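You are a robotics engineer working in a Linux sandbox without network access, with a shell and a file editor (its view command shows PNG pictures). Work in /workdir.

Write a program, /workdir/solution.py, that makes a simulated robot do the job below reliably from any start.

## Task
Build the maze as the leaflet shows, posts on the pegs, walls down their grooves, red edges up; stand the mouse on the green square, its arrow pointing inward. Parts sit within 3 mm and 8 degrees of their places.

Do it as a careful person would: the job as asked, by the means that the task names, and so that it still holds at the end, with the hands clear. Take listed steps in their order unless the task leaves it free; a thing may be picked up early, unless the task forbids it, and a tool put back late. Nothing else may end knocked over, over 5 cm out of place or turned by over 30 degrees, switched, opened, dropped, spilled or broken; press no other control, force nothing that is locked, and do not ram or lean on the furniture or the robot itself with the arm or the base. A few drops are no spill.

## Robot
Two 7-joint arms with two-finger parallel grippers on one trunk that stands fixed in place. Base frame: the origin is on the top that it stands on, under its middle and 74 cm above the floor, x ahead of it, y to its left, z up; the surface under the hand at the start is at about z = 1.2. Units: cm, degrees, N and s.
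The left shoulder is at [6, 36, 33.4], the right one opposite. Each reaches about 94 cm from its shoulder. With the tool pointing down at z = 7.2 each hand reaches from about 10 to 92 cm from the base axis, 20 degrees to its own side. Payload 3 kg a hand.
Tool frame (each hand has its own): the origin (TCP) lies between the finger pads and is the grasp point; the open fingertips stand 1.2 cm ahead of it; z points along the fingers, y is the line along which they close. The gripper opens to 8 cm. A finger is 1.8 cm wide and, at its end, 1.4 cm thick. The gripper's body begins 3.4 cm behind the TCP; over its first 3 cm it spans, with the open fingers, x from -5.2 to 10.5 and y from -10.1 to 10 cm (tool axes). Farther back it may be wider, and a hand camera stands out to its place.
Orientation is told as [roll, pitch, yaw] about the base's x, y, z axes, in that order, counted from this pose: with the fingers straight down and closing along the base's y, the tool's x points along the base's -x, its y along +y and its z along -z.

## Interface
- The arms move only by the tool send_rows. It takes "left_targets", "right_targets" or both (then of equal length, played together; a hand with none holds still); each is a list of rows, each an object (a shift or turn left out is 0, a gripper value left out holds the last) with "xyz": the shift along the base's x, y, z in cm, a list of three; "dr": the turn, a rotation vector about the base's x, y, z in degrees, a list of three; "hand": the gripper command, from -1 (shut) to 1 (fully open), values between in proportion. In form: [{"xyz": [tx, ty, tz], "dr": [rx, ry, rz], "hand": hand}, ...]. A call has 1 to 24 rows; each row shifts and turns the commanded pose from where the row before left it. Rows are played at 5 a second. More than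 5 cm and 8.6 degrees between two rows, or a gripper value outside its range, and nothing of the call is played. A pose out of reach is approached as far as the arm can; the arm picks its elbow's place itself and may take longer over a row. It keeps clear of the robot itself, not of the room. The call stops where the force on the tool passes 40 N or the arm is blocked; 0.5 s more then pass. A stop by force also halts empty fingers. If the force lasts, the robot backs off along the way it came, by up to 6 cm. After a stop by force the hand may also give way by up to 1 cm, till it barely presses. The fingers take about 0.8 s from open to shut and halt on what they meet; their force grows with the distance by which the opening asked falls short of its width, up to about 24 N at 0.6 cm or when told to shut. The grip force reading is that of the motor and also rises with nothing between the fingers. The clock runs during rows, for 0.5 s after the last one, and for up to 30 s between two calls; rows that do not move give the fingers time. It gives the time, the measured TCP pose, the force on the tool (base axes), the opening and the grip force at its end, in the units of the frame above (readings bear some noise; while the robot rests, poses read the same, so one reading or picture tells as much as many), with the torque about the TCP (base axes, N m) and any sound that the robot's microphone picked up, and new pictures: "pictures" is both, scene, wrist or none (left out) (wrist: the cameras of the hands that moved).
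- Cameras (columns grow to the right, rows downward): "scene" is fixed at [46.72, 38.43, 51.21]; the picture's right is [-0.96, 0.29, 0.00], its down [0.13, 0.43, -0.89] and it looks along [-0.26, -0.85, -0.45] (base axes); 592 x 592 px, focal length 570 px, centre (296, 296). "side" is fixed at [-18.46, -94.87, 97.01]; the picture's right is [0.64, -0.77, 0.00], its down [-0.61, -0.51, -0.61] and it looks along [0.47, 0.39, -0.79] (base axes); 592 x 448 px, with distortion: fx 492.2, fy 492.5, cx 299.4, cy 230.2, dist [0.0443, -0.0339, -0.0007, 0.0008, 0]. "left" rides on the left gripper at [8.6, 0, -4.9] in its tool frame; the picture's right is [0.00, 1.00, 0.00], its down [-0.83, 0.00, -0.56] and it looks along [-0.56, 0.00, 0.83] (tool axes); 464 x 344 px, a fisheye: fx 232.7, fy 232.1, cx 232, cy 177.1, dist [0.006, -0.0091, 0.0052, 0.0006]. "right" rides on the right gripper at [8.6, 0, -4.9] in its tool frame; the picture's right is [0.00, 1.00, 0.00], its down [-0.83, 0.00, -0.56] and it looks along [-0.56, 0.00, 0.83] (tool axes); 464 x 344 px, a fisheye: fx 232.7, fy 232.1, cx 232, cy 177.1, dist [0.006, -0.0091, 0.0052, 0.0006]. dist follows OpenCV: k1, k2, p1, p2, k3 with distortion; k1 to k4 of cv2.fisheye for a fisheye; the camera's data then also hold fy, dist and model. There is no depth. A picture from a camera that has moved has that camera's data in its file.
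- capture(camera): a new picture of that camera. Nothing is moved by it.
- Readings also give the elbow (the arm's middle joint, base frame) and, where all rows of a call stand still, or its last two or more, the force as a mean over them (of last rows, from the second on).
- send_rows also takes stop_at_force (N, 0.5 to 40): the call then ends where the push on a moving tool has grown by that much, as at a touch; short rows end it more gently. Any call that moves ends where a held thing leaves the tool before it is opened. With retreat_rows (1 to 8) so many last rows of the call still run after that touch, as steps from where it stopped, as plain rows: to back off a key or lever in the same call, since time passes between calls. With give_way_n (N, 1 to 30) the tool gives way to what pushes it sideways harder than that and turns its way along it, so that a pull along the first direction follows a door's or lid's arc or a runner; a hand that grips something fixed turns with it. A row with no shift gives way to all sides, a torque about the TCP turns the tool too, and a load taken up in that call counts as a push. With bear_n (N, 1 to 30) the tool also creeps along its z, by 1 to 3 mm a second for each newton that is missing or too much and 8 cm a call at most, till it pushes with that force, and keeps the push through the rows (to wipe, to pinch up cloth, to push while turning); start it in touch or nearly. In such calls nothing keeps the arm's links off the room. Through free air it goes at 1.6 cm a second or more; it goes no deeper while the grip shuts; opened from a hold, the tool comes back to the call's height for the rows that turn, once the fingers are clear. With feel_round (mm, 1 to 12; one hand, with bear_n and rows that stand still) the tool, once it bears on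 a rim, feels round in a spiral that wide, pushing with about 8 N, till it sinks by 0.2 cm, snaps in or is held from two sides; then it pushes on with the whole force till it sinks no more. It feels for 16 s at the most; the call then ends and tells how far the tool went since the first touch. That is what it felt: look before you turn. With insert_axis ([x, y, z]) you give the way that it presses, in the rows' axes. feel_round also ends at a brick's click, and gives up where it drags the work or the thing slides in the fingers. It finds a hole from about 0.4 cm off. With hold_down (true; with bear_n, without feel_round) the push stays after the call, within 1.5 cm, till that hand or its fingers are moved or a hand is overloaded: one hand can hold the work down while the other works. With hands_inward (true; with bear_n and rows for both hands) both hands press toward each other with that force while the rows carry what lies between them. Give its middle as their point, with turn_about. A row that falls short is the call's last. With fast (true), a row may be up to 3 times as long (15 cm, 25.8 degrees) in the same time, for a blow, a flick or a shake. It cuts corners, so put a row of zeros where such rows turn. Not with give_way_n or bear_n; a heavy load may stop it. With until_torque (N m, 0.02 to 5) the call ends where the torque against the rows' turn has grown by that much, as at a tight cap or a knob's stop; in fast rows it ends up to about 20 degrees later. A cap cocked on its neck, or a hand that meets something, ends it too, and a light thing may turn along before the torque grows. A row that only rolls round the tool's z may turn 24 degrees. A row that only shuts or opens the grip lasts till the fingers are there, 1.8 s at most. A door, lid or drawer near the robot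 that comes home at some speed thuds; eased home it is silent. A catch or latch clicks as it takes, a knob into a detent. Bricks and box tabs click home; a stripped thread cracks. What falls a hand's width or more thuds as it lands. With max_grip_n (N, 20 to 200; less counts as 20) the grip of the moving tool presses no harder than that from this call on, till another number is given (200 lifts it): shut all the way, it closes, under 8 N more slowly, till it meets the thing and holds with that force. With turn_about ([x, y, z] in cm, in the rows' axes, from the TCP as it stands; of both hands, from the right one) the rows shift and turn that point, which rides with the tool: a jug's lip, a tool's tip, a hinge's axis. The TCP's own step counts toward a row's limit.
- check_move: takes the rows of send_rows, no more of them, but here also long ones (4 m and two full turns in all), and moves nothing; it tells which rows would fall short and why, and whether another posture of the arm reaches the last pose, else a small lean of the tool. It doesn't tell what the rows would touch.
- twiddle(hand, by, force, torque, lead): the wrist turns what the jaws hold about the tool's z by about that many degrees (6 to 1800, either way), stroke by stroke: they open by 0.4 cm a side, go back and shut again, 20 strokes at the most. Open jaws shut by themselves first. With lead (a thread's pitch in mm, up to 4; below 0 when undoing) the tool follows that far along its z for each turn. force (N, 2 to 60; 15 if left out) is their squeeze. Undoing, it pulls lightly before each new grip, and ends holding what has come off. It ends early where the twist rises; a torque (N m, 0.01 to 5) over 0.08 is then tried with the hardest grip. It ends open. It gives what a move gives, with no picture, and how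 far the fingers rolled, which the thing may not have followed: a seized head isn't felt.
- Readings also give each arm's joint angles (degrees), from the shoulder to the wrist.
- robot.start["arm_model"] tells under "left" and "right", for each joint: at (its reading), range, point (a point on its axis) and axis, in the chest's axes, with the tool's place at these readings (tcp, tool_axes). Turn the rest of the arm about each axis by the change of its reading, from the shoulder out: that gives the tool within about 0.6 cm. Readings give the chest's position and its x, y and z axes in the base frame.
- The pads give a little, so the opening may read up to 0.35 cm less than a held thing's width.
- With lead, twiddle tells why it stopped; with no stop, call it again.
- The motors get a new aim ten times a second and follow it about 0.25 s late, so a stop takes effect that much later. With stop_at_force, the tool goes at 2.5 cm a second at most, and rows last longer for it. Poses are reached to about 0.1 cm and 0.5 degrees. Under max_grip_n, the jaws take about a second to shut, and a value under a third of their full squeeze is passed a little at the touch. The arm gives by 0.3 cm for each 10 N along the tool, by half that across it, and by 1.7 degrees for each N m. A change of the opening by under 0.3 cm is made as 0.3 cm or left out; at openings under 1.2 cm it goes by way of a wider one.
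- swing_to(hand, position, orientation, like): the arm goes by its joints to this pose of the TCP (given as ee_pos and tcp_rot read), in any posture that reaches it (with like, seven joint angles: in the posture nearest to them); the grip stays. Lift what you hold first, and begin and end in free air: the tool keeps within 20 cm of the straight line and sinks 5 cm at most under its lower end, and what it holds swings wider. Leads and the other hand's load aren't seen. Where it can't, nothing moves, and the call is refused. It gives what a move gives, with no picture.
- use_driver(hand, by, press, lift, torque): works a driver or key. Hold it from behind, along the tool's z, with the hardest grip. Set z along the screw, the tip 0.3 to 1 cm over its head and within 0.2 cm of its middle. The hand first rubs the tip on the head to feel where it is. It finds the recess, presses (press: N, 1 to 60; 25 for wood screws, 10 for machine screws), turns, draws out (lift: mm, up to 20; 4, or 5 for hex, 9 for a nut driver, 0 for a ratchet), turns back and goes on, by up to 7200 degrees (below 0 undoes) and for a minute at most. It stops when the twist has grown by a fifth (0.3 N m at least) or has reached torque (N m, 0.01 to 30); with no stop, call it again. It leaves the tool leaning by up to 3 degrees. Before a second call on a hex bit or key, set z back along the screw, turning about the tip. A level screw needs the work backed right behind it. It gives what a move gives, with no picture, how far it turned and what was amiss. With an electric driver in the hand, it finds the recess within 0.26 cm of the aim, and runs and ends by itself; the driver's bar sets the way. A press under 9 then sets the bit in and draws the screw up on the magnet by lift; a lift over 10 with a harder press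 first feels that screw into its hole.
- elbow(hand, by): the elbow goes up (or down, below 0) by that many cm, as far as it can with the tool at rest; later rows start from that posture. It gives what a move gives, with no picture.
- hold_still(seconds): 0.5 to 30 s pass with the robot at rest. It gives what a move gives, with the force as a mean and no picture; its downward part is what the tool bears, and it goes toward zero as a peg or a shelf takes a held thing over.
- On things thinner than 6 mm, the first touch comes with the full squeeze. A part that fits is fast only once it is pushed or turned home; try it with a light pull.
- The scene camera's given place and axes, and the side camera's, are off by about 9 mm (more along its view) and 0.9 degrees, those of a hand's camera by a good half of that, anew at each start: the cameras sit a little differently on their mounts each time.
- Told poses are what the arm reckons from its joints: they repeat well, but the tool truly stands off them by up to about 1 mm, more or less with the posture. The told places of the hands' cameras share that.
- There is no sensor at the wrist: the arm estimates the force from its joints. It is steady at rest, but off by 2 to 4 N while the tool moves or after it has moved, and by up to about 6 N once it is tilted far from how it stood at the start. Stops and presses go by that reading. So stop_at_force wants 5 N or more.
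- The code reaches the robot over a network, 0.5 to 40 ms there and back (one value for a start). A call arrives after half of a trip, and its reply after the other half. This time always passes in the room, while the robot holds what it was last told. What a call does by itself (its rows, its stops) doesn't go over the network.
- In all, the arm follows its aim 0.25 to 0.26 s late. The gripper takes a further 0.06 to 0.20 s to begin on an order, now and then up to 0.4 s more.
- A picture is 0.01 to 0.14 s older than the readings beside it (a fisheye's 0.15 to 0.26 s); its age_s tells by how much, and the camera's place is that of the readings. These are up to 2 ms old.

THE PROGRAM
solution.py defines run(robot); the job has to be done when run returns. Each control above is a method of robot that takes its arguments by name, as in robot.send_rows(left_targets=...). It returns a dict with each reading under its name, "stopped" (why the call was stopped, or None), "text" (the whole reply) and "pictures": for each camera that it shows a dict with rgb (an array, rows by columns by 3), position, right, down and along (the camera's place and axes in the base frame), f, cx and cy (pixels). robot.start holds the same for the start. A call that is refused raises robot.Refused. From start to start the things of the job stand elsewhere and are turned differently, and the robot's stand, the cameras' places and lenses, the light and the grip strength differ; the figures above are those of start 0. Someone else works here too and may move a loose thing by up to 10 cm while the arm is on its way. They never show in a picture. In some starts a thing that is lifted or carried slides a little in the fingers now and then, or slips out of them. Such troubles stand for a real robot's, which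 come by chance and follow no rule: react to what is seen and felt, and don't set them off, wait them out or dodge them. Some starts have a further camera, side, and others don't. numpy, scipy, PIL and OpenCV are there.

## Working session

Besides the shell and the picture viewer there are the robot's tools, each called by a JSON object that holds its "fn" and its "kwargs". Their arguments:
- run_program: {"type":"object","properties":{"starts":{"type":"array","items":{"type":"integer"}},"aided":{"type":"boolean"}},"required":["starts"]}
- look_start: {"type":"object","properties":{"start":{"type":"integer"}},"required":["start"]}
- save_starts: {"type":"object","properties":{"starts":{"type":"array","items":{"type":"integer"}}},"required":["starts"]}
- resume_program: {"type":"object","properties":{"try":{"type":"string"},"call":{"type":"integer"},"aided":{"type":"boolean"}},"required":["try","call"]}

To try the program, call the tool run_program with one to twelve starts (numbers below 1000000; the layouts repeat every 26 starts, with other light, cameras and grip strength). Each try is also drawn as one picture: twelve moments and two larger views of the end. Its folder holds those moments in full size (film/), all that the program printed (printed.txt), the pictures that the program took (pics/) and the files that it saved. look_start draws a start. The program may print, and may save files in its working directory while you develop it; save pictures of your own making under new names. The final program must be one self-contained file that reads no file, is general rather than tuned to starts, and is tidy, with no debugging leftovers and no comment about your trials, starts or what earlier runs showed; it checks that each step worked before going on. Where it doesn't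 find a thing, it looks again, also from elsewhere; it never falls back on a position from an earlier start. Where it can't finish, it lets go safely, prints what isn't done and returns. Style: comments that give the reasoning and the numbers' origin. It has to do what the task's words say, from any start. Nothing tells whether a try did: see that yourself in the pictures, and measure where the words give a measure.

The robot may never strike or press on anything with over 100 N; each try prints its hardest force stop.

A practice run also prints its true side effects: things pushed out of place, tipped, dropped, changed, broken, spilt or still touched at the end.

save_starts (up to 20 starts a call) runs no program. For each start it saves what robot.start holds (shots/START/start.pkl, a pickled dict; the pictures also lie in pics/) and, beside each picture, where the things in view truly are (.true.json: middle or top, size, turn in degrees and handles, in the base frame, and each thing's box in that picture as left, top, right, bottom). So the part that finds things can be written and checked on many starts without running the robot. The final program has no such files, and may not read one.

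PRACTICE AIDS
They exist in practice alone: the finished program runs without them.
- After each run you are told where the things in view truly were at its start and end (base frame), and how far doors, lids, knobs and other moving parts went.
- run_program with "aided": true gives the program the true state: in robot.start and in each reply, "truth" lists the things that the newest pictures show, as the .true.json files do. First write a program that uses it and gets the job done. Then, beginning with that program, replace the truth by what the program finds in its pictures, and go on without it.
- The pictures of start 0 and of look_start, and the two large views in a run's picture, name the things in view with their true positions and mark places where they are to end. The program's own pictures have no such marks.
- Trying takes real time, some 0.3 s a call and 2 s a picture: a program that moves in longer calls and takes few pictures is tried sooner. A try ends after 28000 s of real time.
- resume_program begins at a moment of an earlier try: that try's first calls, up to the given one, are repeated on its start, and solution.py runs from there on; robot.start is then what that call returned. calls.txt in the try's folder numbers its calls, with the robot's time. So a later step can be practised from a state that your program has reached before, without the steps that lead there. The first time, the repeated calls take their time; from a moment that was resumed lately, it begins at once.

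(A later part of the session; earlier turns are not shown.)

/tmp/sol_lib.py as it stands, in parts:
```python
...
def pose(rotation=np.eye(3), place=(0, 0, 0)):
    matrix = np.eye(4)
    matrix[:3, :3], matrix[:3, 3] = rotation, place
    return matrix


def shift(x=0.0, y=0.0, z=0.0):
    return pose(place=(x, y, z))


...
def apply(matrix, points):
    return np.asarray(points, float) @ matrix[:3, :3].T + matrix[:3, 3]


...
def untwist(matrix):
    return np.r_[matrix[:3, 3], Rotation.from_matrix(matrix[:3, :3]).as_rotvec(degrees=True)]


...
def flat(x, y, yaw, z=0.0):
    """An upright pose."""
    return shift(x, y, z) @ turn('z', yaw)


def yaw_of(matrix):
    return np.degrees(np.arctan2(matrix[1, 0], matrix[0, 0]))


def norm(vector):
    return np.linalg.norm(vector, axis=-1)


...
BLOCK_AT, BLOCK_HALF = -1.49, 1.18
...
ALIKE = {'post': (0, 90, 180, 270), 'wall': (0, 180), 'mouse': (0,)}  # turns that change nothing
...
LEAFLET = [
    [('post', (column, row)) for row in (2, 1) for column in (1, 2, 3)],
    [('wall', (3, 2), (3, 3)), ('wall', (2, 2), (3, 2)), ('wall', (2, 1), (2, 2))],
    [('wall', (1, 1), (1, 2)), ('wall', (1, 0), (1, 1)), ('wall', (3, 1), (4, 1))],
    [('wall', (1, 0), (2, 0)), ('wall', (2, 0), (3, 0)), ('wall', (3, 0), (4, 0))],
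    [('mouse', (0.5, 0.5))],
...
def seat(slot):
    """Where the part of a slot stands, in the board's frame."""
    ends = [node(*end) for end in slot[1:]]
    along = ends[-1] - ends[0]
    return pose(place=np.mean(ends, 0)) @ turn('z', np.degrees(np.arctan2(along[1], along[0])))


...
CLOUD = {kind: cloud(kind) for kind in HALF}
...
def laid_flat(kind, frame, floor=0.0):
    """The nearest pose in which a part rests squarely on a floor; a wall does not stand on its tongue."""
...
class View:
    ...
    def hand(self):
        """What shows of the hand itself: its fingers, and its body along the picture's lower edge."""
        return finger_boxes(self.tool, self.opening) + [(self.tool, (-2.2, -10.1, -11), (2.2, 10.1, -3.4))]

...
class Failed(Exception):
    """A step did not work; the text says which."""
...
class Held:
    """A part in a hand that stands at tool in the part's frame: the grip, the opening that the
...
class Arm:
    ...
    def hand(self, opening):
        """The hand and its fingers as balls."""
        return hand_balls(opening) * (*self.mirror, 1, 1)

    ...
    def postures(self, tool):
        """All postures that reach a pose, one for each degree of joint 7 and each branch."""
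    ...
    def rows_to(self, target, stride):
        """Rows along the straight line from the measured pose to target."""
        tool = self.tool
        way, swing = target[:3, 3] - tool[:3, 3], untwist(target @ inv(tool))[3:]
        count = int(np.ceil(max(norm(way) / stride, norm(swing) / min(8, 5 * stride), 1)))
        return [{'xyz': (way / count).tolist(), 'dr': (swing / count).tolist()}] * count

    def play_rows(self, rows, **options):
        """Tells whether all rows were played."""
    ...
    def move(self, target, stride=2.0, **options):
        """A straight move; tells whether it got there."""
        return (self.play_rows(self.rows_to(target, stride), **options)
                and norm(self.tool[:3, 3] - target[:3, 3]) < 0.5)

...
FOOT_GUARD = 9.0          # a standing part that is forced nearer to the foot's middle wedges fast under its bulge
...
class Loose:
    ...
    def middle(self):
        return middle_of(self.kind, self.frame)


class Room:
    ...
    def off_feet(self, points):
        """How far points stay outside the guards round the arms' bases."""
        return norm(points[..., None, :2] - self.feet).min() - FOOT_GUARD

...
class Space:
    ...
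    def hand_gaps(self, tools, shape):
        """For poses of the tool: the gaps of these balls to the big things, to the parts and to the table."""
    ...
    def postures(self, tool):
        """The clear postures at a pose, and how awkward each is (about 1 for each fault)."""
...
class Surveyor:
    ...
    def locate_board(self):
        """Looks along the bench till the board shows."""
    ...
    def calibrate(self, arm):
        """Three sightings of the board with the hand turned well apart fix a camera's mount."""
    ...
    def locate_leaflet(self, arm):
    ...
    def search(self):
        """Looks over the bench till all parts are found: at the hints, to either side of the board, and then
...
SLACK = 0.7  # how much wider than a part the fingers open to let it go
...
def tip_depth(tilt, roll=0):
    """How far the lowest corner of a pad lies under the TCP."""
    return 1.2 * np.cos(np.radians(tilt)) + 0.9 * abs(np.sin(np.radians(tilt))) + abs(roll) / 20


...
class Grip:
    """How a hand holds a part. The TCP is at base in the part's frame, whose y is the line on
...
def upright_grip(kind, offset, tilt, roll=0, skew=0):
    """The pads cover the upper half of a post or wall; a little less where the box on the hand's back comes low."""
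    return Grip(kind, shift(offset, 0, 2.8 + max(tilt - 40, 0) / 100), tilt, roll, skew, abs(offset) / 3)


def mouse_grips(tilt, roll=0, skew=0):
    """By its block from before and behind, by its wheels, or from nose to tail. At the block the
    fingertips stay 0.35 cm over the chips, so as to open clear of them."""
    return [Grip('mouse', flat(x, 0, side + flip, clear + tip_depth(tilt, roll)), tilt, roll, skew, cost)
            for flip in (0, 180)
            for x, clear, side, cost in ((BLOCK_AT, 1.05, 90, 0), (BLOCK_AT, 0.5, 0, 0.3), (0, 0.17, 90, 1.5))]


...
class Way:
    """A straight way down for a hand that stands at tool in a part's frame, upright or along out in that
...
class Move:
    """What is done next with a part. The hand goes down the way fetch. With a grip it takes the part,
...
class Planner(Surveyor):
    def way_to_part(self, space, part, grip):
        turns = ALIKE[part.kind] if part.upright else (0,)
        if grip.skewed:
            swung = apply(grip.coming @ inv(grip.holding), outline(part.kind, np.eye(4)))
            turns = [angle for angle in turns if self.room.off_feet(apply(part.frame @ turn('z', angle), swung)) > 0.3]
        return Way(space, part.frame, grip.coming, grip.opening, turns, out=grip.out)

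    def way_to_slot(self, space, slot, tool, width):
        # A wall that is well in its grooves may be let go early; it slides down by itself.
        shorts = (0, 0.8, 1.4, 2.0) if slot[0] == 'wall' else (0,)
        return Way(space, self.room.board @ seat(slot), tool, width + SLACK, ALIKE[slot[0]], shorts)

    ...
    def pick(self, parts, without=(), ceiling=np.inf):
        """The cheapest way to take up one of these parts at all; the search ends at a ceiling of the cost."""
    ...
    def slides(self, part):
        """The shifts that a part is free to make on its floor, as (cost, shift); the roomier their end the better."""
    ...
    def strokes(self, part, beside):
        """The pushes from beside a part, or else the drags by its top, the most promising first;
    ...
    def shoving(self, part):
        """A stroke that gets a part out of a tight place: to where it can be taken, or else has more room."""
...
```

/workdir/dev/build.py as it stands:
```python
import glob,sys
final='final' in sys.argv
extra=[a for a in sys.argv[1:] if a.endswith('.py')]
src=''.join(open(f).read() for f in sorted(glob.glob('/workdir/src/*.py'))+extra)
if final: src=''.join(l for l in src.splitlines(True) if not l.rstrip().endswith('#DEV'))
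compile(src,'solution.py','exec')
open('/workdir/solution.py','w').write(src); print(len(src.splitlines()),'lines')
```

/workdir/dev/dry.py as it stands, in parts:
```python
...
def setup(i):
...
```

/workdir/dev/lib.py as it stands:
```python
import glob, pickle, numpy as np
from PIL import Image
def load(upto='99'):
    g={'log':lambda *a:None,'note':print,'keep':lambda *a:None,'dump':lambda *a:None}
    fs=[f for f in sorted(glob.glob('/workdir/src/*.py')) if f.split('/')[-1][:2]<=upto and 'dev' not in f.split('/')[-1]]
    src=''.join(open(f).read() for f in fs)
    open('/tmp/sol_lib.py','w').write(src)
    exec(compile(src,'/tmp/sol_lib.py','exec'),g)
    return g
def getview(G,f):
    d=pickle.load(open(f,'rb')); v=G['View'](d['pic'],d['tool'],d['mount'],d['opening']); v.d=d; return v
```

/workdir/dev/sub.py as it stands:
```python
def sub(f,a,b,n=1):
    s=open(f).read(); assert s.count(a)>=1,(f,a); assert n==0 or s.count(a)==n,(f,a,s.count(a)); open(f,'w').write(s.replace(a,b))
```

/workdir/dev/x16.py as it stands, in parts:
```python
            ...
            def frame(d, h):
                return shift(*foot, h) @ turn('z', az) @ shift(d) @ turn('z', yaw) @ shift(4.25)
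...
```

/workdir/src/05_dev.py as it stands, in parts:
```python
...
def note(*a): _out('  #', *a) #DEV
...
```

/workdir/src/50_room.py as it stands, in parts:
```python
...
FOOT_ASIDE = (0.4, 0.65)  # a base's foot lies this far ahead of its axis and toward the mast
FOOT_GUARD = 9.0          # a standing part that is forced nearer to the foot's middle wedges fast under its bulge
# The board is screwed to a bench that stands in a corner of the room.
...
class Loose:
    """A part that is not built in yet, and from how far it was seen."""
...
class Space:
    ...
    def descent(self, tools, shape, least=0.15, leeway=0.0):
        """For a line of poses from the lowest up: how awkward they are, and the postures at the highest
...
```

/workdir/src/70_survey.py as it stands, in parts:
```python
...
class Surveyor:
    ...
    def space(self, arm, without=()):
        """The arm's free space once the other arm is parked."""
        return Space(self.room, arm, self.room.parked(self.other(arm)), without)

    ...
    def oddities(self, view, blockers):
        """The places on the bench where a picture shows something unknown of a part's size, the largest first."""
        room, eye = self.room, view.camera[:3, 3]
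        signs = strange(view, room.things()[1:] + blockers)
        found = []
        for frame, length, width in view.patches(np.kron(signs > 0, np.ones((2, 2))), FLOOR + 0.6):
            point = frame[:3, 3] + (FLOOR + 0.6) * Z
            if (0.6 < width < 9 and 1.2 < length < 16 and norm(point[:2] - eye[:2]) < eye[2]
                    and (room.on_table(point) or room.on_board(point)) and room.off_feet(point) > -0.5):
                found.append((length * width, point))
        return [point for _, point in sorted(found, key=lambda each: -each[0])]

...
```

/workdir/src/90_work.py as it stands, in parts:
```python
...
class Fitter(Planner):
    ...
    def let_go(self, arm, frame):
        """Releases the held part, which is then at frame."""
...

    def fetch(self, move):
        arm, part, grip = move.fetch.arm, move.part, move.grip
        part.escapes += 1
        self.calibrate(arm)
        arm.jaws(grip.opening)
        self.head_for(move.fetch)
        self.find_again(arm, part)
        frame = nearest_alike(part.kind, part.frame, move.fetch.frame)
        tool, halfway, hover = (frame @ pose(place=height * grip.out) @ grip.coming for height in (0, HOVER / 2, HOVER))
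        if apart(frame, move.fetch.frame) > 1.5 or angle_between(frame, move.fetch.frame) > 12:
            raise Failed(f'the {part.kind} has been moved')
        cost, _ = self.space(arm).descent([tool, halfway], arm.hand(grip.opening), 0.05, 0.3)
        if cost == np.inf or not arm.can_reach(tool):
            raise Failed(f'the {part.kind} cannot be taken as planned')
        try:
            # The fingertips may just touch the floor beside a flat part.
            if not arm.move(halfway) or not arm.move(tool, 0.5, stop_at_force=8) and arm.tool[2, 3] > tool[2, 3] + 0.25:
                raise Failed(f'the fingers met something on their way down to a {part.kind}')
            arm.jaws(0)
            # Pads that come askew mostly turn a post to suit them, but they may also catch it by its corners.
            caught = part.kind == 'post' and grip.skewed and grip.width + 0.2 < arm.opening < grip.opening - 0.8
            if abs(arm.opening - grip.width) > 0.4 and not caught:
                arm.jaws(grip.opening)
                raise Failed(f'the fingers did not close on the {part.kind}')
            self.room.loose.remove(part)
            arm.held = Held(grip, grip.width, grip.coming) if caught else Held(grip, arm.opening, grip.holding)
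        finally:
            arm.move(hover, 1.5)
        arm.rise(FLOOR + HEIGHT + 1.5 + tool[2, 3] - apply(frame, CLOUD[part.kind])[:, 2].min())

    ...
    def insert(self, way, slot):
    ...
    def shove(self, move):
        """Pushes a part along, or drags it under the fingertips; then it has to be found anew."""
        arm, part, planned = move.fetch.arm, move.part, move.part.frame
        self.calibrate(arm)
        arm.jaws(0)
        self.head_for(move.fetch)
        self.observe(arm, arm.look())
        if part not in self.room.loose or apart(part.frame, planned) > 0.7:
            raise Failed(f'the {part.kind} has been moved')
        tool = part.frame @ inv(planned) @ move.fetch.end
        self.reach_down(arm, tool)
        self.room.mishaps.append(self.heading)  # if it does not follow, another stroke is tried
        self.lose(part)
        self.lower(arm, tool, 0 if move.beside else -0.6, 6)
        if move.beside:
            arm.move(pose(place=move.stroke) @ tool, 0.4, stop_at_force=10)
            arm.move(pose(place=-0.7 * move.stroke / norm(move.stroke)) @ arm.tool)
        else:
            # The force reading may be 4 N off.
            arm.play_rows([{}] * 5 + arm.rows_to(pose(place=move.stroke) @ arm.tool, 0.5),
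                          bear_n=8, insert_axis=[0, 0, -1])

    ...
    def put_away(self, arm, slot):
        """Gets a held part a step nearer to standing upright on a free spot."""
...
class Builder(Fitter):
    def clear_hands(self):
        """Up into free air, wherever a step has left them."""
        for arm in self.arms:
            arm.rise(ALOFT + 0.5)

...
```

```bash
cd /workdir && export OMP_NUM_THREADS=1 && cat dev/feas.py | head -40 && cat > /tmp/t1.py <<'EOF'
import sys; sys.path.insert(0,'dev')
from dry import *
for i in range(26):
    P=setup(i); room=P.room
    r=sorted((round(room.off_feet(apply(p.frame,CLOUD[p.kind]))+FOOT_GUARD,2),p.kind,p.frame[:2,3].round(1).tolist(),round(yaw_of(p.frame))) for p in room.loose)
    if r[0][0]<12: print(i,[x for x in r if x[0]<12])
EOF
python /tmp/t1.py
```

```text
import sys; sys.path.insert(0,'dev')
from lib import *; from truth import *
import time
G=load('80'); globals().update(G)
class Rb:
    def hold_still(self,seconds): return self.start
    def capture(self,camera): return self.start
def world(i):
    r=Rb(); r.start=pickle.load(open(f'shots/{i}/start.pkl','rb'))
    P=Planner(r); room=P.room
    room.board=flat(36.45,YC[i]+0.4,0); room.leaflet=room.board@shift(18,1)
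    room.loose=[Loose(k,flat(x,y,a+(90 if k=='mouse' else 0))) for k,x,y,a in things(i)]
    return P
def G2(kind,level):
    out=[]
    tilts=[(0,12,24,-10),(0,12,24,36,48,60,-10,-22),(0,20,40,55,-15,-25)][level]
    offs=[0] if kind!='wall' else [(0,1.8,-1.8),(0,1.8,-1.8,3,-3,3.9,-3.9),(0,3.3,-3.3)][level]
    mis=[(0,0)] if level<2 else [(r,y) for r in (0,15,-15,26,-26) for y in (0,20,-20,40,-40,60,-60)]
    for t in tilts:
        for o in offs:
            for r,y in mis:
                out.append((abs(t)/40+abs(o)/4+abs(r)/15+abs(y)/20,(t,o,r,y),shift(o,0,2.8+max(t-40,0)/100 if kind!='mouse' else 2.35)@turn('z',y)@turn('x',r)@turn('y',t)@DOWN))
    return sorted(out,key=lambda g:g[0])
WID={'post':1.6,'wall':1.0,'mouse':2.6}
def best(P,kind,frame,level,without,lifts=(0,3,6.5),op=1.0):
    b=(np.inf,)
    for arm in P.arms:
        if norm(frame[:2,3]-arm.shoulder[:2])>100: continue
        sp=P.space(arm,without)
        for c,name,g in G2(kind,level):
            if c>b[0]: break
            for fl in {'post':(0,90,180,270),'wall':(0,180),'mouse':(0,90,180,270)}[kind]:
                shape=np.vstack([HAND,finger_balls((4.6 if kind=='mouse' and fl in (0,180) else WID[kind])+op+(abs(name[3])/20+abs(name[2])/20))])
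                t=frame@(shift(-1.47) if kind=='mouse' else np.eye(4))@turn('z',fl)@g
                cc,Q=sp.descent([shift(z=h)@t for h in lifts],shape)
                if cc+c<b[0]: b=(round(float(cc+c),2),arm.side,name,fl,Q[0].round().astype(int).tolist())
    return b
if __name__=='__main__':
    t0=time.time()
    for i in map(int,sys.argv[1:]):
2 [(np.float64(9.68), 'wall', [17.3, -31.3], -100)]
5 [(np.float64(11.9), 'wall', [12.1, -23.7], 137)]
6 [(np.float64(10.67), 'post', [9.6, 24.1], -96)]
11 [(np.float64(10.42), 'post', [16.9, -30.7], -3), (np.float64(11.05), 'wall', [16.6, 28.5], 76)]
14 [(np.float64(10.02), 'post', [11.0, -25.2], -166)]
16 [(np.float64(9.85), 'wall', [16.8, 35.0], -98)]
17 [(np.float64(9.85), 'wall', [15.9, 27.1], 8)]
19 [(np.float64(10.54), 'wall', [18.8, -31.9], -109)]
20 [(np.float64(11.72), 'wall', [9.2, -19.6], -97)]
```

```bash
cd /workdir && export OMP_NUM_THREADS=1 && python - <<'EOF'
import sys; sys.path.insert(0,'dev')
from sub import sub
sub('src/50_room.py', "FOOT_GUARD = 9.0          # a standing part that is forced nearer to the foot's middle wedges fast under its bulge",
 "FOOT_GUARD = 9.4          # how far the base bulges out over its foot, from about a wall's height up (felt with a wall)")
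sub('src/70_survey.py', "room.off_feet(point) > -0.5)", "room.off_feet(point) > -0.9)")
sub('src/90_work.py', '''    def fetch(self, move):
''', '''    def draw_out(self, arm):
        """Slides a part that has just been gripped out from under a base's bulge, where it could not be
        lifted. Returns the shift."""
        part, tool = Loose(arm.held.kind, arm.tool @ arm.held.frame), arm.tool
        points = apply(part.frame, CLOUD[part.kind])
        for _, slide in self.slides(part) if self.room.off_feet(points) < 0.1 else ():
            there = pose(place=slide) @ tool
            if (norm(slide) < 4 and self.room.off_feet(points + slide) > 0.4
                    and self.space(arm).descent([there], arm.hand(arm.opening), 0, 0.3)[0] < np.inf):
                note('DRAW OUT', slide.round(1), round(self.room.off_feet(points), 2)) #DEV
                arm.move(there, 0.5, stop_at_force=25)
                break
        return arm.tool[:3, 3] - tool[:3, 3]

    def fetch(self, move):
''')
sub('src/90_work.py', '''Held(grip, arm.opening, grip.holding)
        finally:
''', '''Held(grip, arm.opening, grip.holding)
            hover = pose(place=self.draw_out(arm)) @ hover
        finally:
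''')
sub('src/90_work.py', '''            # The force reading may be 4 N off.
            arm.play_rows([{}] * 5 + arm.rows_to(pose(place=move.stroke) @ arm.tool, 0.5),
                          bear_n=8, insert_axis=[0, 0, -1])''', '''            # The force reading may be 4 N off. Fingertips that slide off the part may catch on what is beside it.
            arm.play_rows([{}] * 5 + arm.rows_to(pose(place=move.stroke) @ arm.tool, 0.5),
                          bear_n=8, insert_axis=[0, 0, -1], stop_at_force=18)''')
EOF
cat > /tmp/t2.py <<'EOF'
import sys; sys.path.insert(0,'dev')
from dry import *
for i in (10,0,18,21):
    P=setup(i); room=P.room
    room.built=[s for st in LEAFLET[:-1] for s in st]
    room.loose=[p for p in room.loose if p.kind=='mouse']; part=room.loose[0]; slot=LEAFLET[-1][0]
    print(i, part.frame[:2,3].round(1), round(yaw_of(part.frame)), (room.board@seat(slot))[:3,3].round(1))
    for arm in P.arms:
        sp=P.space(arm)
        for t in (0,12,-10,24,36,48,-22):
            for g in mouse_grips(t):
                if not (g.width>0.5 and g.opening<=8): continue
                b=P.way_to_slot(sp,slot,g.holding,g.width)
                if b.cost<np.inf:
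                    f=P.way_to_part(sp,part,g)
                    if i==10 or f.cost<np.inf: print('  ',arm.side,g.name,'w %.1f'%g.width,'grip %.1f bring %.1f fetch %.1f'%(g.cost,b.cost,f.cost))
EOF
python /tmp/t2.py 2>&1 | cut -c1-140 | head -70
```

```text
10 [ 33.  -82.5] 62 [ 26.8 -34.2   1.2]
   right ([0.0, 0.0, 1.4], [-1.0, 0.0, 0.0], 0, 0, 0) w 5.7 grip 1.5 bring 4.8 fetch 0.9
   right ([0.0, 0.0, 1.4], [1.0, -0.0, 0.0], 0, 0, 0) w 5.7 grip 1.5 bring 4.8 fetch 0.8
   right ([0.0, 0.0, 1.5], [-1.0, 0.0, 0.0], 12, 0, 0) w 5.7 grip 1.9 bring 3.8 fetch 0.9
   right ([0.0, 0.0, 1.5], [1.0, -0.0, 0.0], 12, 0, 0) w 5.7 grip 1.9 bring 3.2 fetch 0.7
   right ([0.0, 0.0, 1.5], [-1.0, 0.0, 0.0], -10, 0, 0) w 5.7 grip 1.8 bring 3.2 fetch 0.8
   right ([0.0, 0.0, 1.5], [1.0, -0.0, 0.0], -10, 0, 0) w 5.7 grip 1.8 bring 3.1 fetch 0.8
   right ([0.0, 0.0, 1.6], [-1.0, 0.0, 0.0], 24, 0, 0) w 5.7 grip 2.3 bring 3.3 fetch 0.8
   right ([0.0, 0.0, 1.6], [1.0, -0.0, 0.0], 24, 0, 0) w 5.7 grip 2.3 bring 3.2 fetch 0.7
   right ([0.0, 0.0, 1.6], [-1.0, 0.0, 0.0], -22, 0, 0) w 5.7 grip 2.2 bring 3.2 fetch 0.8
   right ([0.0, 0.0, 1.6], [1.0, -0.0, 0.0], -22, 0, 0) w 5.7 grip 2.2 bring 3.1 fetch 0.8
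   left ([0.0, 0.0, 1.5], [-1.0, 0.0, 0.0], 12, 0, 0) w 5.7 grip 1.9 bring 1.7 fetch inf
   left ([0.0, 0.0, 1.5], [1.0, -0.0, 0.0], -10, 0, 0) w 5.7 grip 1.8 bring 1.9 fetch inf
   left ([0.0, 0.0, 1.6], [-1.0, 0.0, 0.0], 24, 0, 0) w 5.7 grip 2.3 bring 1.4 fetch inf
   left ([0.0, 0.0, 1.6], [1.0, -0.0, 0.0], -22, 0, 0) w 5.7 grip 2.2 bring 1.4 fetch inf
0 [  7.3 -73.3] -59 [ 26.8 -34.2   1.2]
   right ([0.0, 0.0, 1.4], [-1.0, 0.0, 0.0], 0, 0, 0) w 5.7 grip 1.5 bring 4.8 fetch 0.9
   right ([0.0, 0.0, 1.4], [1.0, -0.0, 0.0], 0, 0, 0) w 5.7 grip 1.5 bring 4.8 fetch 0.9
   right ([0.0, 0.0, 1.5], [-1.0, 0.0, 0.0], 12, 0, 0) w 5.7 grip 1.9 bring 3.8 fetch 1.0
   right ([0.0, 0.0, 1.5], [1.0, -0.0, 0.0], 12, 0, 0) w 5.7 grip 1.9 bring 3.2 fetch 0.8
   right ([0.0, 0.0, 1.5], [-1.0, 0.0, 0.0], -10, 0, 0) w 5.7 grip 1.8 bring 3.2 fetch 0.8
   right ([0.0, 0.0, 1.5], [1.0, -0.0, 0.0], -10, 0, 0) w 5.7 grip 1.8 bring 3.1 fetch 1.0
   right ([0.0, 0.0, 1.6], [-1.0, 0.0, 0.0], 24, 0, 0) w 5.7 grip 2.3 bring 3.3 fetch 1.0
   right ([0.0, 0.0, 1.6], [1.0, -0.0, 0.0], 24, 0, 0) w 5.7 grip 2.3 bring 3.2 fetch 0.7
   right ([0.0, 0.0, 1.6], [-1.0, 0.0, 0.0], -22, 0, 0) w 5.7 grip 2.2 bring 3.2 fetch 0.7
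   right ([0.0, 0.0, 1.6], [1.0, -0.0, 0.0], -22, 0, 0) w 5.7 grip 2.2 bring 3.1 fetch 1.3
18 [ 26.2 -76.9] -54 [ 26.8 -34.2   1.2]
   right ([0.0, 0.0, 1.5], [1.0, -0.0, 0.0], 12, 0, 0) w 5.7 grip 1.9 bring 3.2 fetch 0.8
   right ([0.0, 0.0, 1.5], [-1.0, 0.0, 0.0], -10, 0, 0) w 5.7 grip 1.8 bring 3.2 fetch 0.8
   right ([0.0, 0.0, 1.6], [1.0, -0.0, 0.0], 24, 0, 0) w 5.7 grip 2.3 bring 3.2 fetch 0.7
   right ([0.0, 0.0, 1.6], [-1.0, 0.0, 0.0], -22, 0, 0) w 5.7 grip 2.2 bring 3.2 fetch 0.7
21 [  7.9 -73.1] 48 [ 26.8 -34.2   1.2]
   right ([0.0, 0.0, 1.4], [-1.0, 0.0, 0.0], 0, 0, 0) w 5.7 grip 1.5 bring 4.8 fetch 1.3
   right ([0.0, 0.0, 1.4], [1.0, -0.0, 0.0], 0, 0, 0) w 5.7 grip 1.5 bring 4.8 fetch 0.9
   right ([0.0, 0.0, 1.5], [-1.0, 0.0, 0.0], 12, 0, 0) w 5.7 grip 1.9 bring 3.8 fetch 1.1
   right ([0.0, 0.0, 1.5], [1.0, -0.0, 0.0], 12, 0, 0) w 5.7 grip 1.9 bring 3.2 fetch 0.8
   right ([0.0, 0.0, 1.5], [-1.0, 0.0, 0.0], -10, 0, 0) w 5.7 grip 1.8 bring 3.2 fetch 1.0
   right ([0.0, 0.0, 1.5], [1.0, -0.0, 0.0], -10, 0, 0) w 5.7 grip 1.8 bring 3.1 fetch 1.0
   right ([0.0, 0.0, 1.6], [-1.0, 0.0, 0.0], 24, 0, 0) w 5.7 grip 2.3 bring 3.3 fetch 1.4
   right ([0.0, 0.0, 1.6], [1.0, -0.0, 0.0], 24, 0, 0) w 5.7 grip 2.3 bring 3.2 fetch 0.7
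   right ([0.0, 0.0, 1.6], [-1.0, 0.0, 0.0], -22, 0, 0) w 5.7 grip 2.2 bring 3.2 fetch 0.8
   right ([0.0, 0.0, 1.6], [1.0, -0.0, 0.0], -22, 0, 0) w 5.7 grip 2.2 bring 3.1 fetch 1.3
```

```bash
cd /workdir && export OMP_NUM_THREADS=1 && cat > /tmp/t2.py <<'EOF'
import sys; sys.path.insert(0,'dev')
from dry import *
P=setup(10); room=P.room
room.built=[s for st in LEAFLET[:-1] for s in st]
room.loose=[p for p in room.loose if p.kind=='mouse']; part=room.loose[0]; slot=LEAFLET[-1][0]
for arm in P.arms:
    sp=P.space(arm)
    for side,clear,offs in ((0,0.5,(0,0.5,0.9)),(90,1.05,(0,)),(0,0.17,(2.0,))):
      for off in offs:
        for t in (0,12,-10,24,-22,36):
          for flip in (0,180):
            g=Grip('mouse',flat(BLOCK_AT+off,0,side+flip,clear+tip_depth(t)),t)
            b=P.way_to_slot(sp,slot,g.holding,g.width)
            tools=np.array([shift(z=h)@room.board@seat(slot)@g.holding for h in (0,3.25,6.5)])
            gaps=np.min(sp.hand_gaps(tools,arm.hand(g.width+SLACK)),1)
            if b.cost<np.inf or (arm.side=='right' and off==0 and t in (0,12,-10,24)):
                print(arm.side,side+flip,'off',off,'tilt',t,'w %.1f'%g.width,'bring %.1f'%b.cost,gaps.round(2),[len(sp.postures(x)[0]) for x in tools],[len(arm.postures(x)) for x in tools])
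EOF
python /tmp/t2.py 2>&1 | cut -c1-140 | head -70
```

```text
right 0 off 0 tilt 0 w 4.6 bring inf [-1.83 -0.35  1.7 ] [117, 77, 95] [147, 176, 180]
right 180 off 0 tilt 0 w 4.6 bring inf [ 3.8  -0.35  1.7 ] [152, 112, 150] [182, 246, 250]
right 0 off 0 tilt 12 w 4.6 bring inf [-0.35 -0.35  1.74] [81, 53, 31] [134, 106, 62]
right 180 off 0 tilt 12 w 4.6 bring inf [ 1.78 -0.35  1.74] [19, 0, 39] [148, 102, 39]
right 0 off 0 tilt -10 w 4.6 bring inf [-2.76 -0.35  1.73] [26, 6, 37] [112, 82, 37]
right 180 off 0 tilt -10 w 4.6 bring inf [ 4.69 -0.35  1.73] [130, 98, 58] [221, 196, 116]
right 0 off 0 tilt 24 w 4.6 bring inf [ 1.48 -0.35  1.76] [44, 14, 6] [139, 84, 72]
right 180 off 0 tilt 24 w 4.6 bring inf [-2.75 -0.35  1.76] [0, 0, 0] [0, 0, 0]
right 90 off 0 tilt 0 w 2.4 bring inf [-1.04  1.05  2.25] [116, 75, 135] [135, 200, 168]
right 270 off 0 tilt 0 w 2.4 bring inf [-1.04  1.05  2.25] [149, 108, 186] [168, 257, 236]
right 90 off 0 tilt 12 w 2.4 bring inf [-0.86  1.09  2.29] [117, 96, 99] [230, 196, 153]
right 270 off 0 tilt 12 w 2.4 bring inf [-1.1   1.09  2.29] [150, 135, 126] [302, 231, 216]
right 90 off 0 tilt -10 w 2.4 bring inf [-1.1   1.08  2.28] [115, 89, 74] [226, 153, 152]
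right 270 off 0 tilt -10 w 2.4 bring inf [-0.89  1.08  2.28] [133, 115, 121] [258, 233, 197]
right 90 off 0 tilt 24 w 2.4 bring inf [-0.67  1.11  2.31] [120, 116, 86] [213, 165, 98]
right 270 off 0 tilt 24 w 2.4 bring inf [-1.04  1.11  2.31] [144, 150, 130] [266, 226, 172]
```

```bash
cd /workdir && cat > dev/x17.py <<'EOF'


def run(robot):
    B = Builder(robot); room = B.room
    arm = B.locate_board(); B.calibrate(arm); B.locate_leaflet(arm); B.search()
    def the_wall():
        return min((p for p in room.loose if p.kind == 'wall'), key=lambda p: norm(p.middle[:2] - (16, 28.4)))
    part, arm = the_wall(), B.arms[0]
    grip = upright_grip('wall', -3, -22, 2, 16)
    way = Way(B.space(arm), part.frame, grip.coming, grip.opening, ALIKE['wall'], out=grip.out)
    print('way', way.cost, part.frame[:3, 3].round(1))
    def wedge(arm):
        arm.move(shift(-0.45, 0.4) @ arm.tool, 0.2, stop_at_force=20)
        frame = laid_flat('wall', arm.tool @ arm.held.frame)
        print('wedged at', untwist(frame).round(2), room.off_feet(apply(frame, CLOUD['wall'])), arm.reading['stopped'])
        B.let_go(arm, frame)
        raise Failed('wedged on purpose')
    B.draw_out = wedge
    try:
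        B.fetch(Move(0, part, way, grip))
    except Failed as e:
        print(e)
    del B.draw_out
    for k in range(4):
        try:
            B.clear_hands()
            if B.hints: B.search()
            part = the_wall()
            move = B.pick([part])
            if not move.part:
                move = B.shoving(part); print('shove', move.stroke, move.beside); B.shove(move); continue
            print('pick', part.frame[:3, 3].round(2), move.fetch.arm.side, move.grip.name, move.cost)
            B.fetch(move)
            print('fetched', move.fetch.arm.opening)
            B.put_away(move.fetch.arm, LEAFLET[1][0])
            break
        except (Failed, Slipped) as e:
            print('fault', e)
            if isinstance(e, Slipped): B.hints.append(e.frame[:3, 3])
    # a drag
    B.clear_hands()
    part = min((p for p in room.loose if p.kind == 'wall'), key=lambda p: norm(p.middle[:2] - (45.6, -27.2)))
    move, frame = next(B.strokes(part, False))
    print('drag', part.frame[:3, 3].round(1), move.stroke.round(1))
    try:
        B.shove(move)
    except Failed as e:
        print('fault', e)
    print(move.fetch.arm.reading['text'][:600])
    B.clear_hands()
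EOF
python dev/build.py dev/x17.py && awk 'length>120' src/*.py | grep -v DEV
```

```text
2496 lines
```

{"fn": "run_program", "kwargs": {"starts": [11]}}

```text
start 11: the program ran to its end; ended at 169 s after 113 calls; force stops 1, the hardest at 40 N; side effects: none; picture: runs/052_start11/film.png
truly, at the start (base frame, cm): maze post middle [39.4, -32.2, 1.8], turned 148.0 degrees; maze post middle [34.0, 32.2, 1.8], turned 27.0 degrees; maze post middle [16.9, -30.7, 1.8], turned -3.0 degrees; maze post middle [48.6, 37.2, 1.8], turned 15.0 degrees; maze post middle [39.7, -37.8, 1.8], turned 51.0 degrees; maze post middle [29.6, 35.5, 1.8], turned -137.0 degrees; maze wall middle [39.3, 33.9, 1.8], turned 106.0 degrees; maze wall middle [52.5, -37.7, 1.8], turned 8.0 degrees; maze wall middle [16.6, 28.5, 1.8], turned 76.0 degrees; maze wall middle [12.2, -16.6, 1.8], turned -101.0 degrees; maze wall middle [47.0, 28.7, 1.8], turned -94.0 degrees; maze wall middle [31.3, -26.6, 1.8], turned -94.0 degrees; maze wall middle [11.1, 13.3, 1.8], turned 50.0 degrees; maze wall middle [45.7, -27.1, 1.8], turned 91.0 degrees; maze wall middle [57.1, 28.0, 1.8], turned -93.0 degrees; robot mouse middle [41.4, -44.1, 1.1], turned -132.0 degrees
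truly, at the end (base frame, cm): maze post middle [39.4, -32.2, 1.8], turned 148.0 degrees; maze post middle [34.0, 32.2, 1.8], turned 27.0 degrees; maze post middle [16.9, -30.7, 1.8], turned -3.0 degrees; maze post middle [48.6, 37.2, 1.8], turned 15.0 degrees; maze post middle [39.7, -37.8, 1.8], turned 51.0 degrees; maze post middle [29.6, 35.5, 1.8], turned -137.0 degrees; maze wall middle [39.3, 33.9, 1.8], turned 106.0 degrees; maze wall middle [52.5, -37.7, 1.8], turned 8.0 degrees; maze wall middle [32.3, -38.7, 1.8], turned 135.0 degrees; maze wall middle [12.2, -16.6, 1.8], turned -101.0 degrees; maze wall middle [47.0, 28.7, 1.8], turned -94.0 degrees; maze wall middle [31.3, -26.6, 1.8], turned -94.0 degrees; maze wall middle [11.1, 13.3, 1.8], turned 50.0 degrees; maze wall middle [46.1, -28.3, 1.8], turned 91.0 degrees; maze wall middle [57.1, 28.0, 1.8], turned -93.0 degrees; robot mouse middle [41.4, -44.1, 1.1], turned -132.0 degrees
way 1.0007982179585337 [16.5 28.3 -0. ]
wedged at [15.56 28.74  0.   -0.    0.   91.69] -0.5438815648195163 None
wedged on purpose
pick [15.56 28.74  0.  ] right ([-3.9, 0.0, 2.8], [0.0, 1.0, 0.0], -22, 0, 0) 2.8704833519531796
fetched 0.95
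drag [ 45.6 -27.   -0. ] [ 0. -3.  0.]
t: 168.1
left_ee_pos: [20.4, 75.34, 49.66]
left_tcp_rot: [0.0, 0.2, 24.8]
left_wrist_force: [1.5, 0.0, 2.4]
left_ft_torque: [-0.11, 0.04, -0.09]
left_grip_width: 2.02
left_finger_force: 0.0
left_joint angles: [-66.4, -24.9, -2.7, 120.0, -1.2, 85.1, -44.0]
left_elbow: [3.28, 30.79, 65.51]
right_ee_pos: [45.73, -28.76, 4.84]
right_tcp_rot: [-0.1, 0.0, 150.6]
right_wrist_force: [-0.6, 2.2, 0.8]
right_ft_torque: [0.06, -0.29, -0.18]
right_grip_width: 0.0
right_finger_force: 0.1
right_joint angles: [19.0, 15.4, -6.6, 153.8, 9.5, 11.0, -147.2]
right_elbow: [21.69, -31.61, 61.7]
right joints allow a
```

```bash
cd /workdir && grep -n -A42 "DRAW OUT" runs/052_start11/log.txt | cut -c1-200 | head -30; echo ...; tail -12 runs/052_start11/log.txt | cut -c1-330; grep -n "40 N" runs/052_start11/log.txt | cut -c1-200
```

```text
204:  # DRAW OUT [ 0.6 -2.9  0. ] -0.42
205-    120.6 r rows [15.72, 24.81, 2.83] [-0.1, -22.0, 91.2] F[0.3, 0.8, -0.5] w0.95 g35.4 j[69, 40, 8, 122, -22, -3, 5] STOP stopped in row 3 (right hand): the force on the tool changed by as much a
206-    122.1 r rows [15.71, 24.82, 9.18] [0.1, -21.4, 90.8] F[1.8, -0.2, -3.9] w0.95 g35.3 j[63, 31, 15, 126, -21, 4, 4] 
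207-    142.4 r swing(1) [62.58, -15.21, 23.08] [-23.2, 3.3, 113.3] F[-1.4, 0.2, -0.6] w0.95 g34.8 j[26, 10, -6, 131, -3, 16, -90] 
208-    145.0 r swing(6) [35.07, -41.32, 9.32] [0.1, -22.0, 135.0] F[-0.2, 0.0, -1.4] w0.95 g35.1 j[6, -1, -20, 162, 17, 40, -164] 
209-  # view v023 cpu 31
210-  # held [ 0.  0.  0. -0. -0. -0.] 0.0 0.14 
211-  #   seen post [ 40.35 -44.27  -0.  ] -178.9 0.08
212-  #   seen post [ 39.6  -37.69  -0.  ] 140.4 0.92
213-  #   seen post [ 39.32 -32.1   -0.  ] 58.4 1.0
214-    149.1 r rows [35.13, -41.44, 4.25] [0.1, -22.0, 135.0] F[0.3, 0.8, 0.6] w0.95 g35.3 j[12, 11, -23, 159, 31, 33, -175] 
215-    151.2 r rows [35.19, -41.45, 3.56] [-0.2, -22.3, 135.1] F[-0.3, 0.4, -1.3] w0.95 g34.9 j[11, 13, -22, 158, 33, 33, -178] STOP stopped in row 8 (right hand): the force on the tool changed by as
216-  # set down [ 0.089 -0.097  0.76 ]
217-    152.2 r rows [35.11, -41.43, 3.54] [-0.2, -22.3, 135.1] F[-0.1, 0.4, -1.4] w1.65 g0.1 j[11, 13, -22, 158, 33, 33, -178] 
218-    153.5 r rows [35.08, -41.46, 9.03] [-0.2, -22.2, 135.0] F[-0.3, 1.7, -0.8] w1.65 g0.1 j[12, 0, -26, 162, 18, 40, -165] 
219-    158.3 r rows [35.1, -41.44, 9.01] [0.2, -22.0, 134.9] F[-1.0, 1.8, -0.7] w0.0 g24.1 j[12, 0, -26, 162, 17, 39, -164] 
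220-    159.6 r swing(0) [45.58, -26.93, 11.29] [0.2, 0.0, 150.7] F[-0.9, -0.1, -1.2] w0.0 g23.9 j[25, 3, -12, 155, 1, 22, -139] 
221-  # view v024 cpu 36
222-  #   seen mouse [ 41.41 -44.04  -0.  ] -40.9 0.97
223-  #   seen wall [ 45.6  -27.12   0.  ] 90.8 1.0
224-  #   seen post [ 39.59 -37.76  -0.  ] 51.9 0.96
225-  #   seen wall [ 32.2  -38.67  -0.  ] 135.3 0.97
226-  #   seen post [ 39.27 -32.12  -0.  ] 147.8 0.83
227-    163.6 r rows [45.6, -27.15, 5.55] [0.0, -0.1, 150.7] F[-1.4, 1.7, -2.0] w0.0 g24.1 j[22, 14, -8, 154, 9, 12, -145] 
228-  # gone wall [ 45.6 -27.1   1.8]
229-    165.7 r rows [45.63, -27.16, 4.83] [0.0, -0.1, 150.7] F[-1.2, 1.8, -1.2] w0.0 g24.2 j[22, 16, -7, 153, 10, 11, -145] STOP stopped in row 8 (right hand): the force on the tool changed by as muc
230-    168.1 r rows [45.73, -28.76, 4.84] [-0.1, 0.0, 150.6] F[-0.6, 2.2, 0.8] w0.0 g0.1 j[19, 15, -7, 154, 10, 11, -147] STOP stopped in row 10 (right hand): the force on the tool passed its limit a
231-    169.2 r rows [45.66, -28.75, 9.28] [-0.1, 0.1, 150.6] F[-0.2, 1.8, -2.9] w0.0 g0.1 j[21, 6, -10, 156, 4, 18, -143] 
...
    159.6 r swing(0) [45.58, -26.93, 11.29] [0.2, 0.0, 150.7] F[-0.9, -0.1, -1.2] w0.0 g23.9 j[25, 3, -12, 155, 1, 22, -139] 
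  # view v024 cpu 36
  #   seen mouse [ 41.41 -44.04  -0.  ] -40.9 0.97
  #   seen wall [ 45.6  -27.12   0.  ] 90.8 1.0
  #   seen post [ 39.59 -37.76  -0.  ] 51.9 0.96
  #   seen wall [ 32.2  -38.67  -0.  ] 135.3 0.97
  #   seen post [ 39.27 -32.12  -0.  ] 147.8 0.83
    163.6 r rows [45.6, -27.15, 5.55] [0.0, -0.1, 150.7] F[-1.4, 1.7, -2.0] w0.0 g24.1 j[22, 14, -8, 154, 9, 12, -145] 
  # gone wall [ 45.6 -27.1   1.8]
    165.7 r rows [45.63, -27.16, 4.83] [0.0, -0.1, 150.7] F[-1.2, 1.8, -1.2] w0.0 g24.2 j[22, 16, -7, 153, 10, 11, -145] STOP stopped in row 8 (right hand): the force on the tool changed by as much as was asked; the commanded pose now lies on the row's line, as far along as the tool got
    168.1 r rows [45.73, -28.76, 4.84] [-0.1, 0.0, 150.6] F[-0.6, 2.2, 0.8] w0.0 g0.1 j[19, 15, -7, 154, 10, 11, -147] STOP stopped in row 10 (right hand): the force on the tool passed its limit at 40 N (the readings are from after the stop); the commanded pose is now the measured one
    169.2 r rows [45.66, -28.75, 9.28] [-0.1, 0.1, 150.6] F[-0.2, 1.8, -2.9] w0.0 g0.1 j[21, 6, -10, 156, 4, 18, -143] 
230:    168.1 r rows [45.73, -28.76, 4.84] [-0.1, 0.0, 150.6] F[-0.6, 2.2, 0.8] w0.0 g0.1 j[19, 15, -7, 154, 10, 11, -147] STOP stopped in row 10 (right hand): the force on the tool passed its limit a
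```

```bash
cd /workdir && for f in $(grep -l "DRAG" runs/*/log.txt); do echo "$f: $(awk '/PLAN.*DRAG/{p=1;s=substr($0,index($0,"DRAG"),60);n=0;next} p&&/# gone/{g=1;n=0;next} p&&g&&/ rows /{n++; if(n==2){print "   " s, $1,$4,$5,$6,$10,$11,$12, (index($0,"40 N")?"40N":"ok"); p=0;g=0}}' $f)"; done 2>&1 | cut -c1-150 | head -70; tail -8 runs/052_start11/calls.txt | cut -c1-300
```

```text
runs/020_start26/log.txt:    DRAG', array([ 2.7716386, -1.1480503,  0.       ])) 4.37 rel 1358.0 [27.11, -43.82, 9.2] F[0.2, 2.3, 1.6] ok
   DRAG', array([7.34788079e-16, 1.20000000e+01, 0.00000000e+00 1945.0 [54.6, -9.86, 1.53] F[-1.3, -1.9, -1.4] ok
runs/023_start57/log.txt:    DRAG', array([ 4.59220119, 11.08655439,  0.        ])) -3.47 1088.9 [14.02, -10.29, 5.82] F[-2.0, -3.9, -1.5] ok
   DRAG', array([ 4.59220119, 11.08655439,  0.        ])) -3.42 1435.7 [14.54, -10.16, 5.74] F[-3.7, -3.9, -3.3] ok
runs/024_start68/log.txt:    DRAG', array([1.09144708, 7.92519673, 0.        ])) 7.58 rel 779.8 [18.73, 45.2, 9.27] F[1.2, -0.1, 1.6] ok
   DRAG', array([1.14080549, 7.91824241, 0.        ])) 4.65 rel 837.1 [18.84, 46.62, 9.34] F[0.2, -0.7, 2.1] ok
   DRAG', array([1.09652045, 7.92449638, 0.        ])) 4.75 rel 894.3 [18.87, 46.6, 9.34] F[-0.3, 0.7, 0.7] ok
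   DRAG', array([1.09355049, 7.92490677, 0.        ])) 4.76 rel 948.2 [18.78, 46.63, 9.37] F[1.9, -0.8, 1.9] ok
   DRAG', array([1.12126488, 7.92103308, 0.        ])) 4.71 rel 1004.6 [18.83, 46.55, 9.32] F[1.3, 0.0, 1.4] ok
   DRAG', array([1.10559753, 7.92323508, 0.        ])) 4.82 rel 1059.5 [18.74, 46.53, 9.3] F[0.3, -0.9, 1.9] ok
   DRAG', array([1.09261081, 7.92503638, 0.        ])) 4.42 rel 1115.2 [18.83, 47.29, 9.35] F[0.8, -1.0, 2.5] ok
   DRAG', array([1.12005161, 7.92120473, 0.        ])) 4.36 rel 1172.5 [18.76, 47.21, 9.33] F[-0.6, -0.7, 2.0] ok
   DRAG', array([1.10606071, 7.92317043, 0.        ])) 4.42 rel 1230.3 [18.82, 47.14, 9.27] F[0.6, 0.0, 3.1] ok
   DRAG', array([1.10663114, 7.92309078, 0.        ])) 4.45 rel 1285.2 [18.8, 47.21, 9.34] F[0.2, -0.7, 3.5] ok
   DRAG', array([1.10246823, 7.92367111, 0.        ])) 4.43 rel 1341.0 [18.8, 47.16, 9.29] F[-0.6, -0.7, 2.0] ok
   DRAG', array([1.12422456, 7.92061356, 0.        ])) 4.3 rela 1398.4 [18.76, 47.16, 9.33] F[0.9, -0.6, 2.0] ok
   DRAG', array([1.12213563, 7.92090977, 0.        ])) 4.29 rel 1453.0 [18.82, 47.24, 9.27] F[-0.2, 0.3, 3.0] ok
   DRAG', array([1.09396236, 7.92484993, 0.        ])) 4.35 rel 1509.3 [18.77, 47.19, 9.34] F[1.2, 0.2, 1.4] ok
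   DRAG', array([1.12646718, 7.92029493, 0.        ])) 4.28 rel 1564.7 [18.82, 47.32, 9.32] F[2.2, 0.6, 1.2] ok
   DRAG', array([1.10504244, 7.92331251, 0.        ])) 4.38 rel 1620.1 [18.84, 47.27, 9.31] F[1.1, -0.2, 2.0] ok
   DRAG', array([1.12365295, 7.92069467, 0.        ])) 4.42 rel 1676.3 [18.81, 47.29, 9.36] F[1.1, -0.4, 2.7] ok
   DRAG', array([1.07499947, 7.92744449, 0.        ])) 4.4 rela 1732.1 [18.78, 47.26, 9.33] F[1.7, -0.3, 3.2] ok
   DRAG', array([1.11327343, 7.9221602 , 0.        ])) 4.32 rel 1787.5 [18.83, 47.23, 9.42] F[0.8, -1.0, 2.4] ok
   DRAG', array([1.12998023, 7.91979448, 0.        ])) 4.29 rel 1843.7 [18.74, 47.25, 9.29] F[1.8, 0.4, 2.2] ok
runs/025_start57/log.txt:    DRAG', array([-8.85250581,  8.10142832,  0.        ])) -0.26 625.1 [5.98, -17.9, 5.05] F[-0.4, -3.2, -1.7] ok
   DRAG', array([-8.80798225,  8.14981281,  0.        ])) -0.31 674.5 [6.01, -17.82, 5.03] F[-0.8, -3.6, -1.9] ok
runs/026_start68/log.txt:    DRAG', array([1.1, 7.9, 0. ]), array([17.9, 38.7,  5. ,  4.3 774.6 [19.11, 46.57, 5.05] F[1.6, -0.8, 13.2] ok
runs/027_start94/log.txt:    DRAG', array([1.1, 7.9, 0. ]), array([18. , 38.5,  5. ,  4.2 761.9 [19.14, 46.44, 4.37] F[1.1, -0.4, -0.9] ok
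runs/027_start97/log.txt:    DRAG', array([1.6, 4.7, 0. ]), array([ 19.7, -28.4,   5. ,   786.9 [21.23, -23.61, 4.81] F[1.0, 0.9, 1.0] ok
runs/034_start118/log.txt:    DRAG', array([-0.3,  8. ,  0. ]), array([ 11.4, -24.7,   5.  366.9 [11.04, -16.73, 4.57] F[1.1, -1.9, 6.1] ok
runs/034_start120/log.txt:    DRAG', array([ 6.1, 10.3,  0. ]), array([ 17.9,  38.3,   5.  712.1 [22.64, 46.49, 4.38] F[-0.7, 1.6, 1.5] ok
runs/034_start123/log.txt:    DRAG', array([-0.6, 12. ,  0. ]), array([ 19.6, -30. ,   5.1 550.7 [19.25, -20.63, 5.12] F[-2.7, 2.7, 8.1] ok
runs/034_start146/log.txt:    DRAG', array([ 6.1, 10.3,  0. ]), array([ 17.9,  38.4,   5.  671.2 [22.48, 46.16, 3.81] F[-1.1, -0.3, -0.4] ok
runs/034_start45/log.txt:    DRAG', array([-0.7, 12. ,  0. ]), array([ 19.5, -30.1,   5.1 575.9 [18.97, -20.72, 5.09] F[-0.7, 0.6, 8.3] ok
runs/035_start143/log.txt:    DRAG', array([-0.2, -8. ,  0. ]), array([  56.8,  -47.6,     290.1 [56.65, -55.56, 3.09] F[0.1, 1.4, 6.5] ok
runs/038_start162/log.txt:    DRAG', array([ 1.4, -2.6,  0. ]), array([ 10.1,  23.8,   5.  363.2 [11.65, 21.23, 4.95] F[1.9, 0.2, 6.0] ok
runs/038_start170/log.txt:    DRAG', array([-2. ,  7.8,  0. ]), array([ 11.1, -24.8,   5.  272.5 [9.11, -17.15, 4.13] F[0.0, -1.3, 0.7] ok
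runs/038_start175/log.txt:    DRAG', array([-0.6, 12. ,  0. ]), array([ 19.4, -30.1,   5.1 531.2 [19.1, -21.11, 5.17] F[1.9, -1.4, 7.8] ok
runs/039_start169/log.txt:    DRAG', array([-0.4, -8. ,  0. ]), array([  56.7,  -47.6,     275.9 [56.44, -55.61, 3.49] F[2.3, -1.3, 3.4] ok
runs/039_start195/log.txt:    DRAG', array([-0.2, -8. ,  0. ]), array([  56.8,  -47.6,     280.9 [56.64, -55.47, 3.23] F[-0.6, 3.7, 6.9] ok
runs/039_start198/log.txt:    DRAG', array([ 6.1, 10.3,  0. ]), array([17.8, 37. ,  5. ,   614.3 [22.69, 45.17, 2.92] F[-2.4, 0.0, 0.5] ok
   DRAG', array([ 5.7, 10.6,  0. ]), array([ 17.5,  31.9,   5.  732.6 [21.91, 39.86, 3.51] F[-1.5, 0.4, 0.5] ok
runs/039_start201/log.txt:    DRAG', array([-0.6, 12. ,  0. ]), array([ 19.6, -29.9,   5.1 509.1 [19.36, -20.6, 5.08] F[0.9, -2.3, 8.4] ok
runs/040_start1007/log.txt:    DRAG', array([-0.6, 12. ,  0. ]), array([ 19.5, -29.9,   5.1 517.3 [19.41, -29.92, 5.12] F[-1.8, 2.5, 3.0] ok
runs/043_start1059/log.txt:    DRAG', array([-0.6, 12. ,  0. ]), array([ 19.6, -29.8,   5.1 595.6 [19.12, -20.84, 5.11] F[-1.0, -3.3, 7.5] ok
runs/049_start500017/log.txt:    DRAG', array([ -0.7, -12. ,   0. ]), array([15.2, 25.2,  5.1 800.7 [14.58, 15.73, 4.08] F[-2.7, -2.9, 2.7] ok
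   DRAG', array([ -0.4, -12. ,   0. ]), array([ 15.5,  26.2,    1011.2 [15.11, 17.0, 3.12] F[0.4, 1.8, 0.5] ok
   DRAG', array([ -2.7, -11.7,   0. ]), array([ 15.3,  24.7,    1069.8 [13.14, 15.53, 3.86] F[-1.8, -2.5, 2.4] ok
   DRAG', array([ -0.4, -12. ,   0. ]), array([ 15.5,  26.1,    1121.5 [15.09, 16.99, 3.7] F[-0.3, -4.0, 3.1] ok
   DRAG', array([ -0.4, -12. ,   0. ]), array([15.3, 24.7,  5.1 1182.9 [15.16, 15.21, 3.53] F[0.6, 1.8, 0.6] ok
   DRAG', array([-0.2, -8. ,  0. ]), array([ 15.4,  24.4,   5.1 1233.7 [15.33, 16.51, 3.42] F[1.2, 3.0, -0.1] ok
   DRAG', array([ -2.7, -11.7,   0. ]), array([ 15.3,  24.7,    1282.2 [14.48, 20.68, 4.65] F[0.8, 0.0, -0.3] 40N
   DRAG', array([ -0.3, -12. ,   0. ]), array([15.4, 27.3,  5.4 1338.8 [15.26, 22.33, 4.91] F[-1.9, -2.2, 2.5] ok
   DRAG', array([ -0.4, -12. ,   0. ]), array([ 15.3,  24.7,    1391.3 [14.79, 15.82, 2.58] F[-1.9, 15.2, 4.5] ok
   DRAG', array([-0.3, -8. ,  0. ]), array([ 15.4,  24.5,   5.1 1445.7 [15.09, 16.59, 3.74] F[0.1, -2.9, 1.8] ok
   DRAG', array([ -0.4, -12. ,   0. ]), array([15.4, 25.8,  5.4 1496.1 [15.23, 22.4, 4.91] F[-1.0, -3.3, 3.1] ok
106 158.3 s send_rows
107 159.6 s swing_to
108 160.6 s hold_still
109 160.6 s capture
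110 163.6 s send_rows
111 165.7 s send_rows
112 168.1 s send_rows
113 169.2 s send_rows
```

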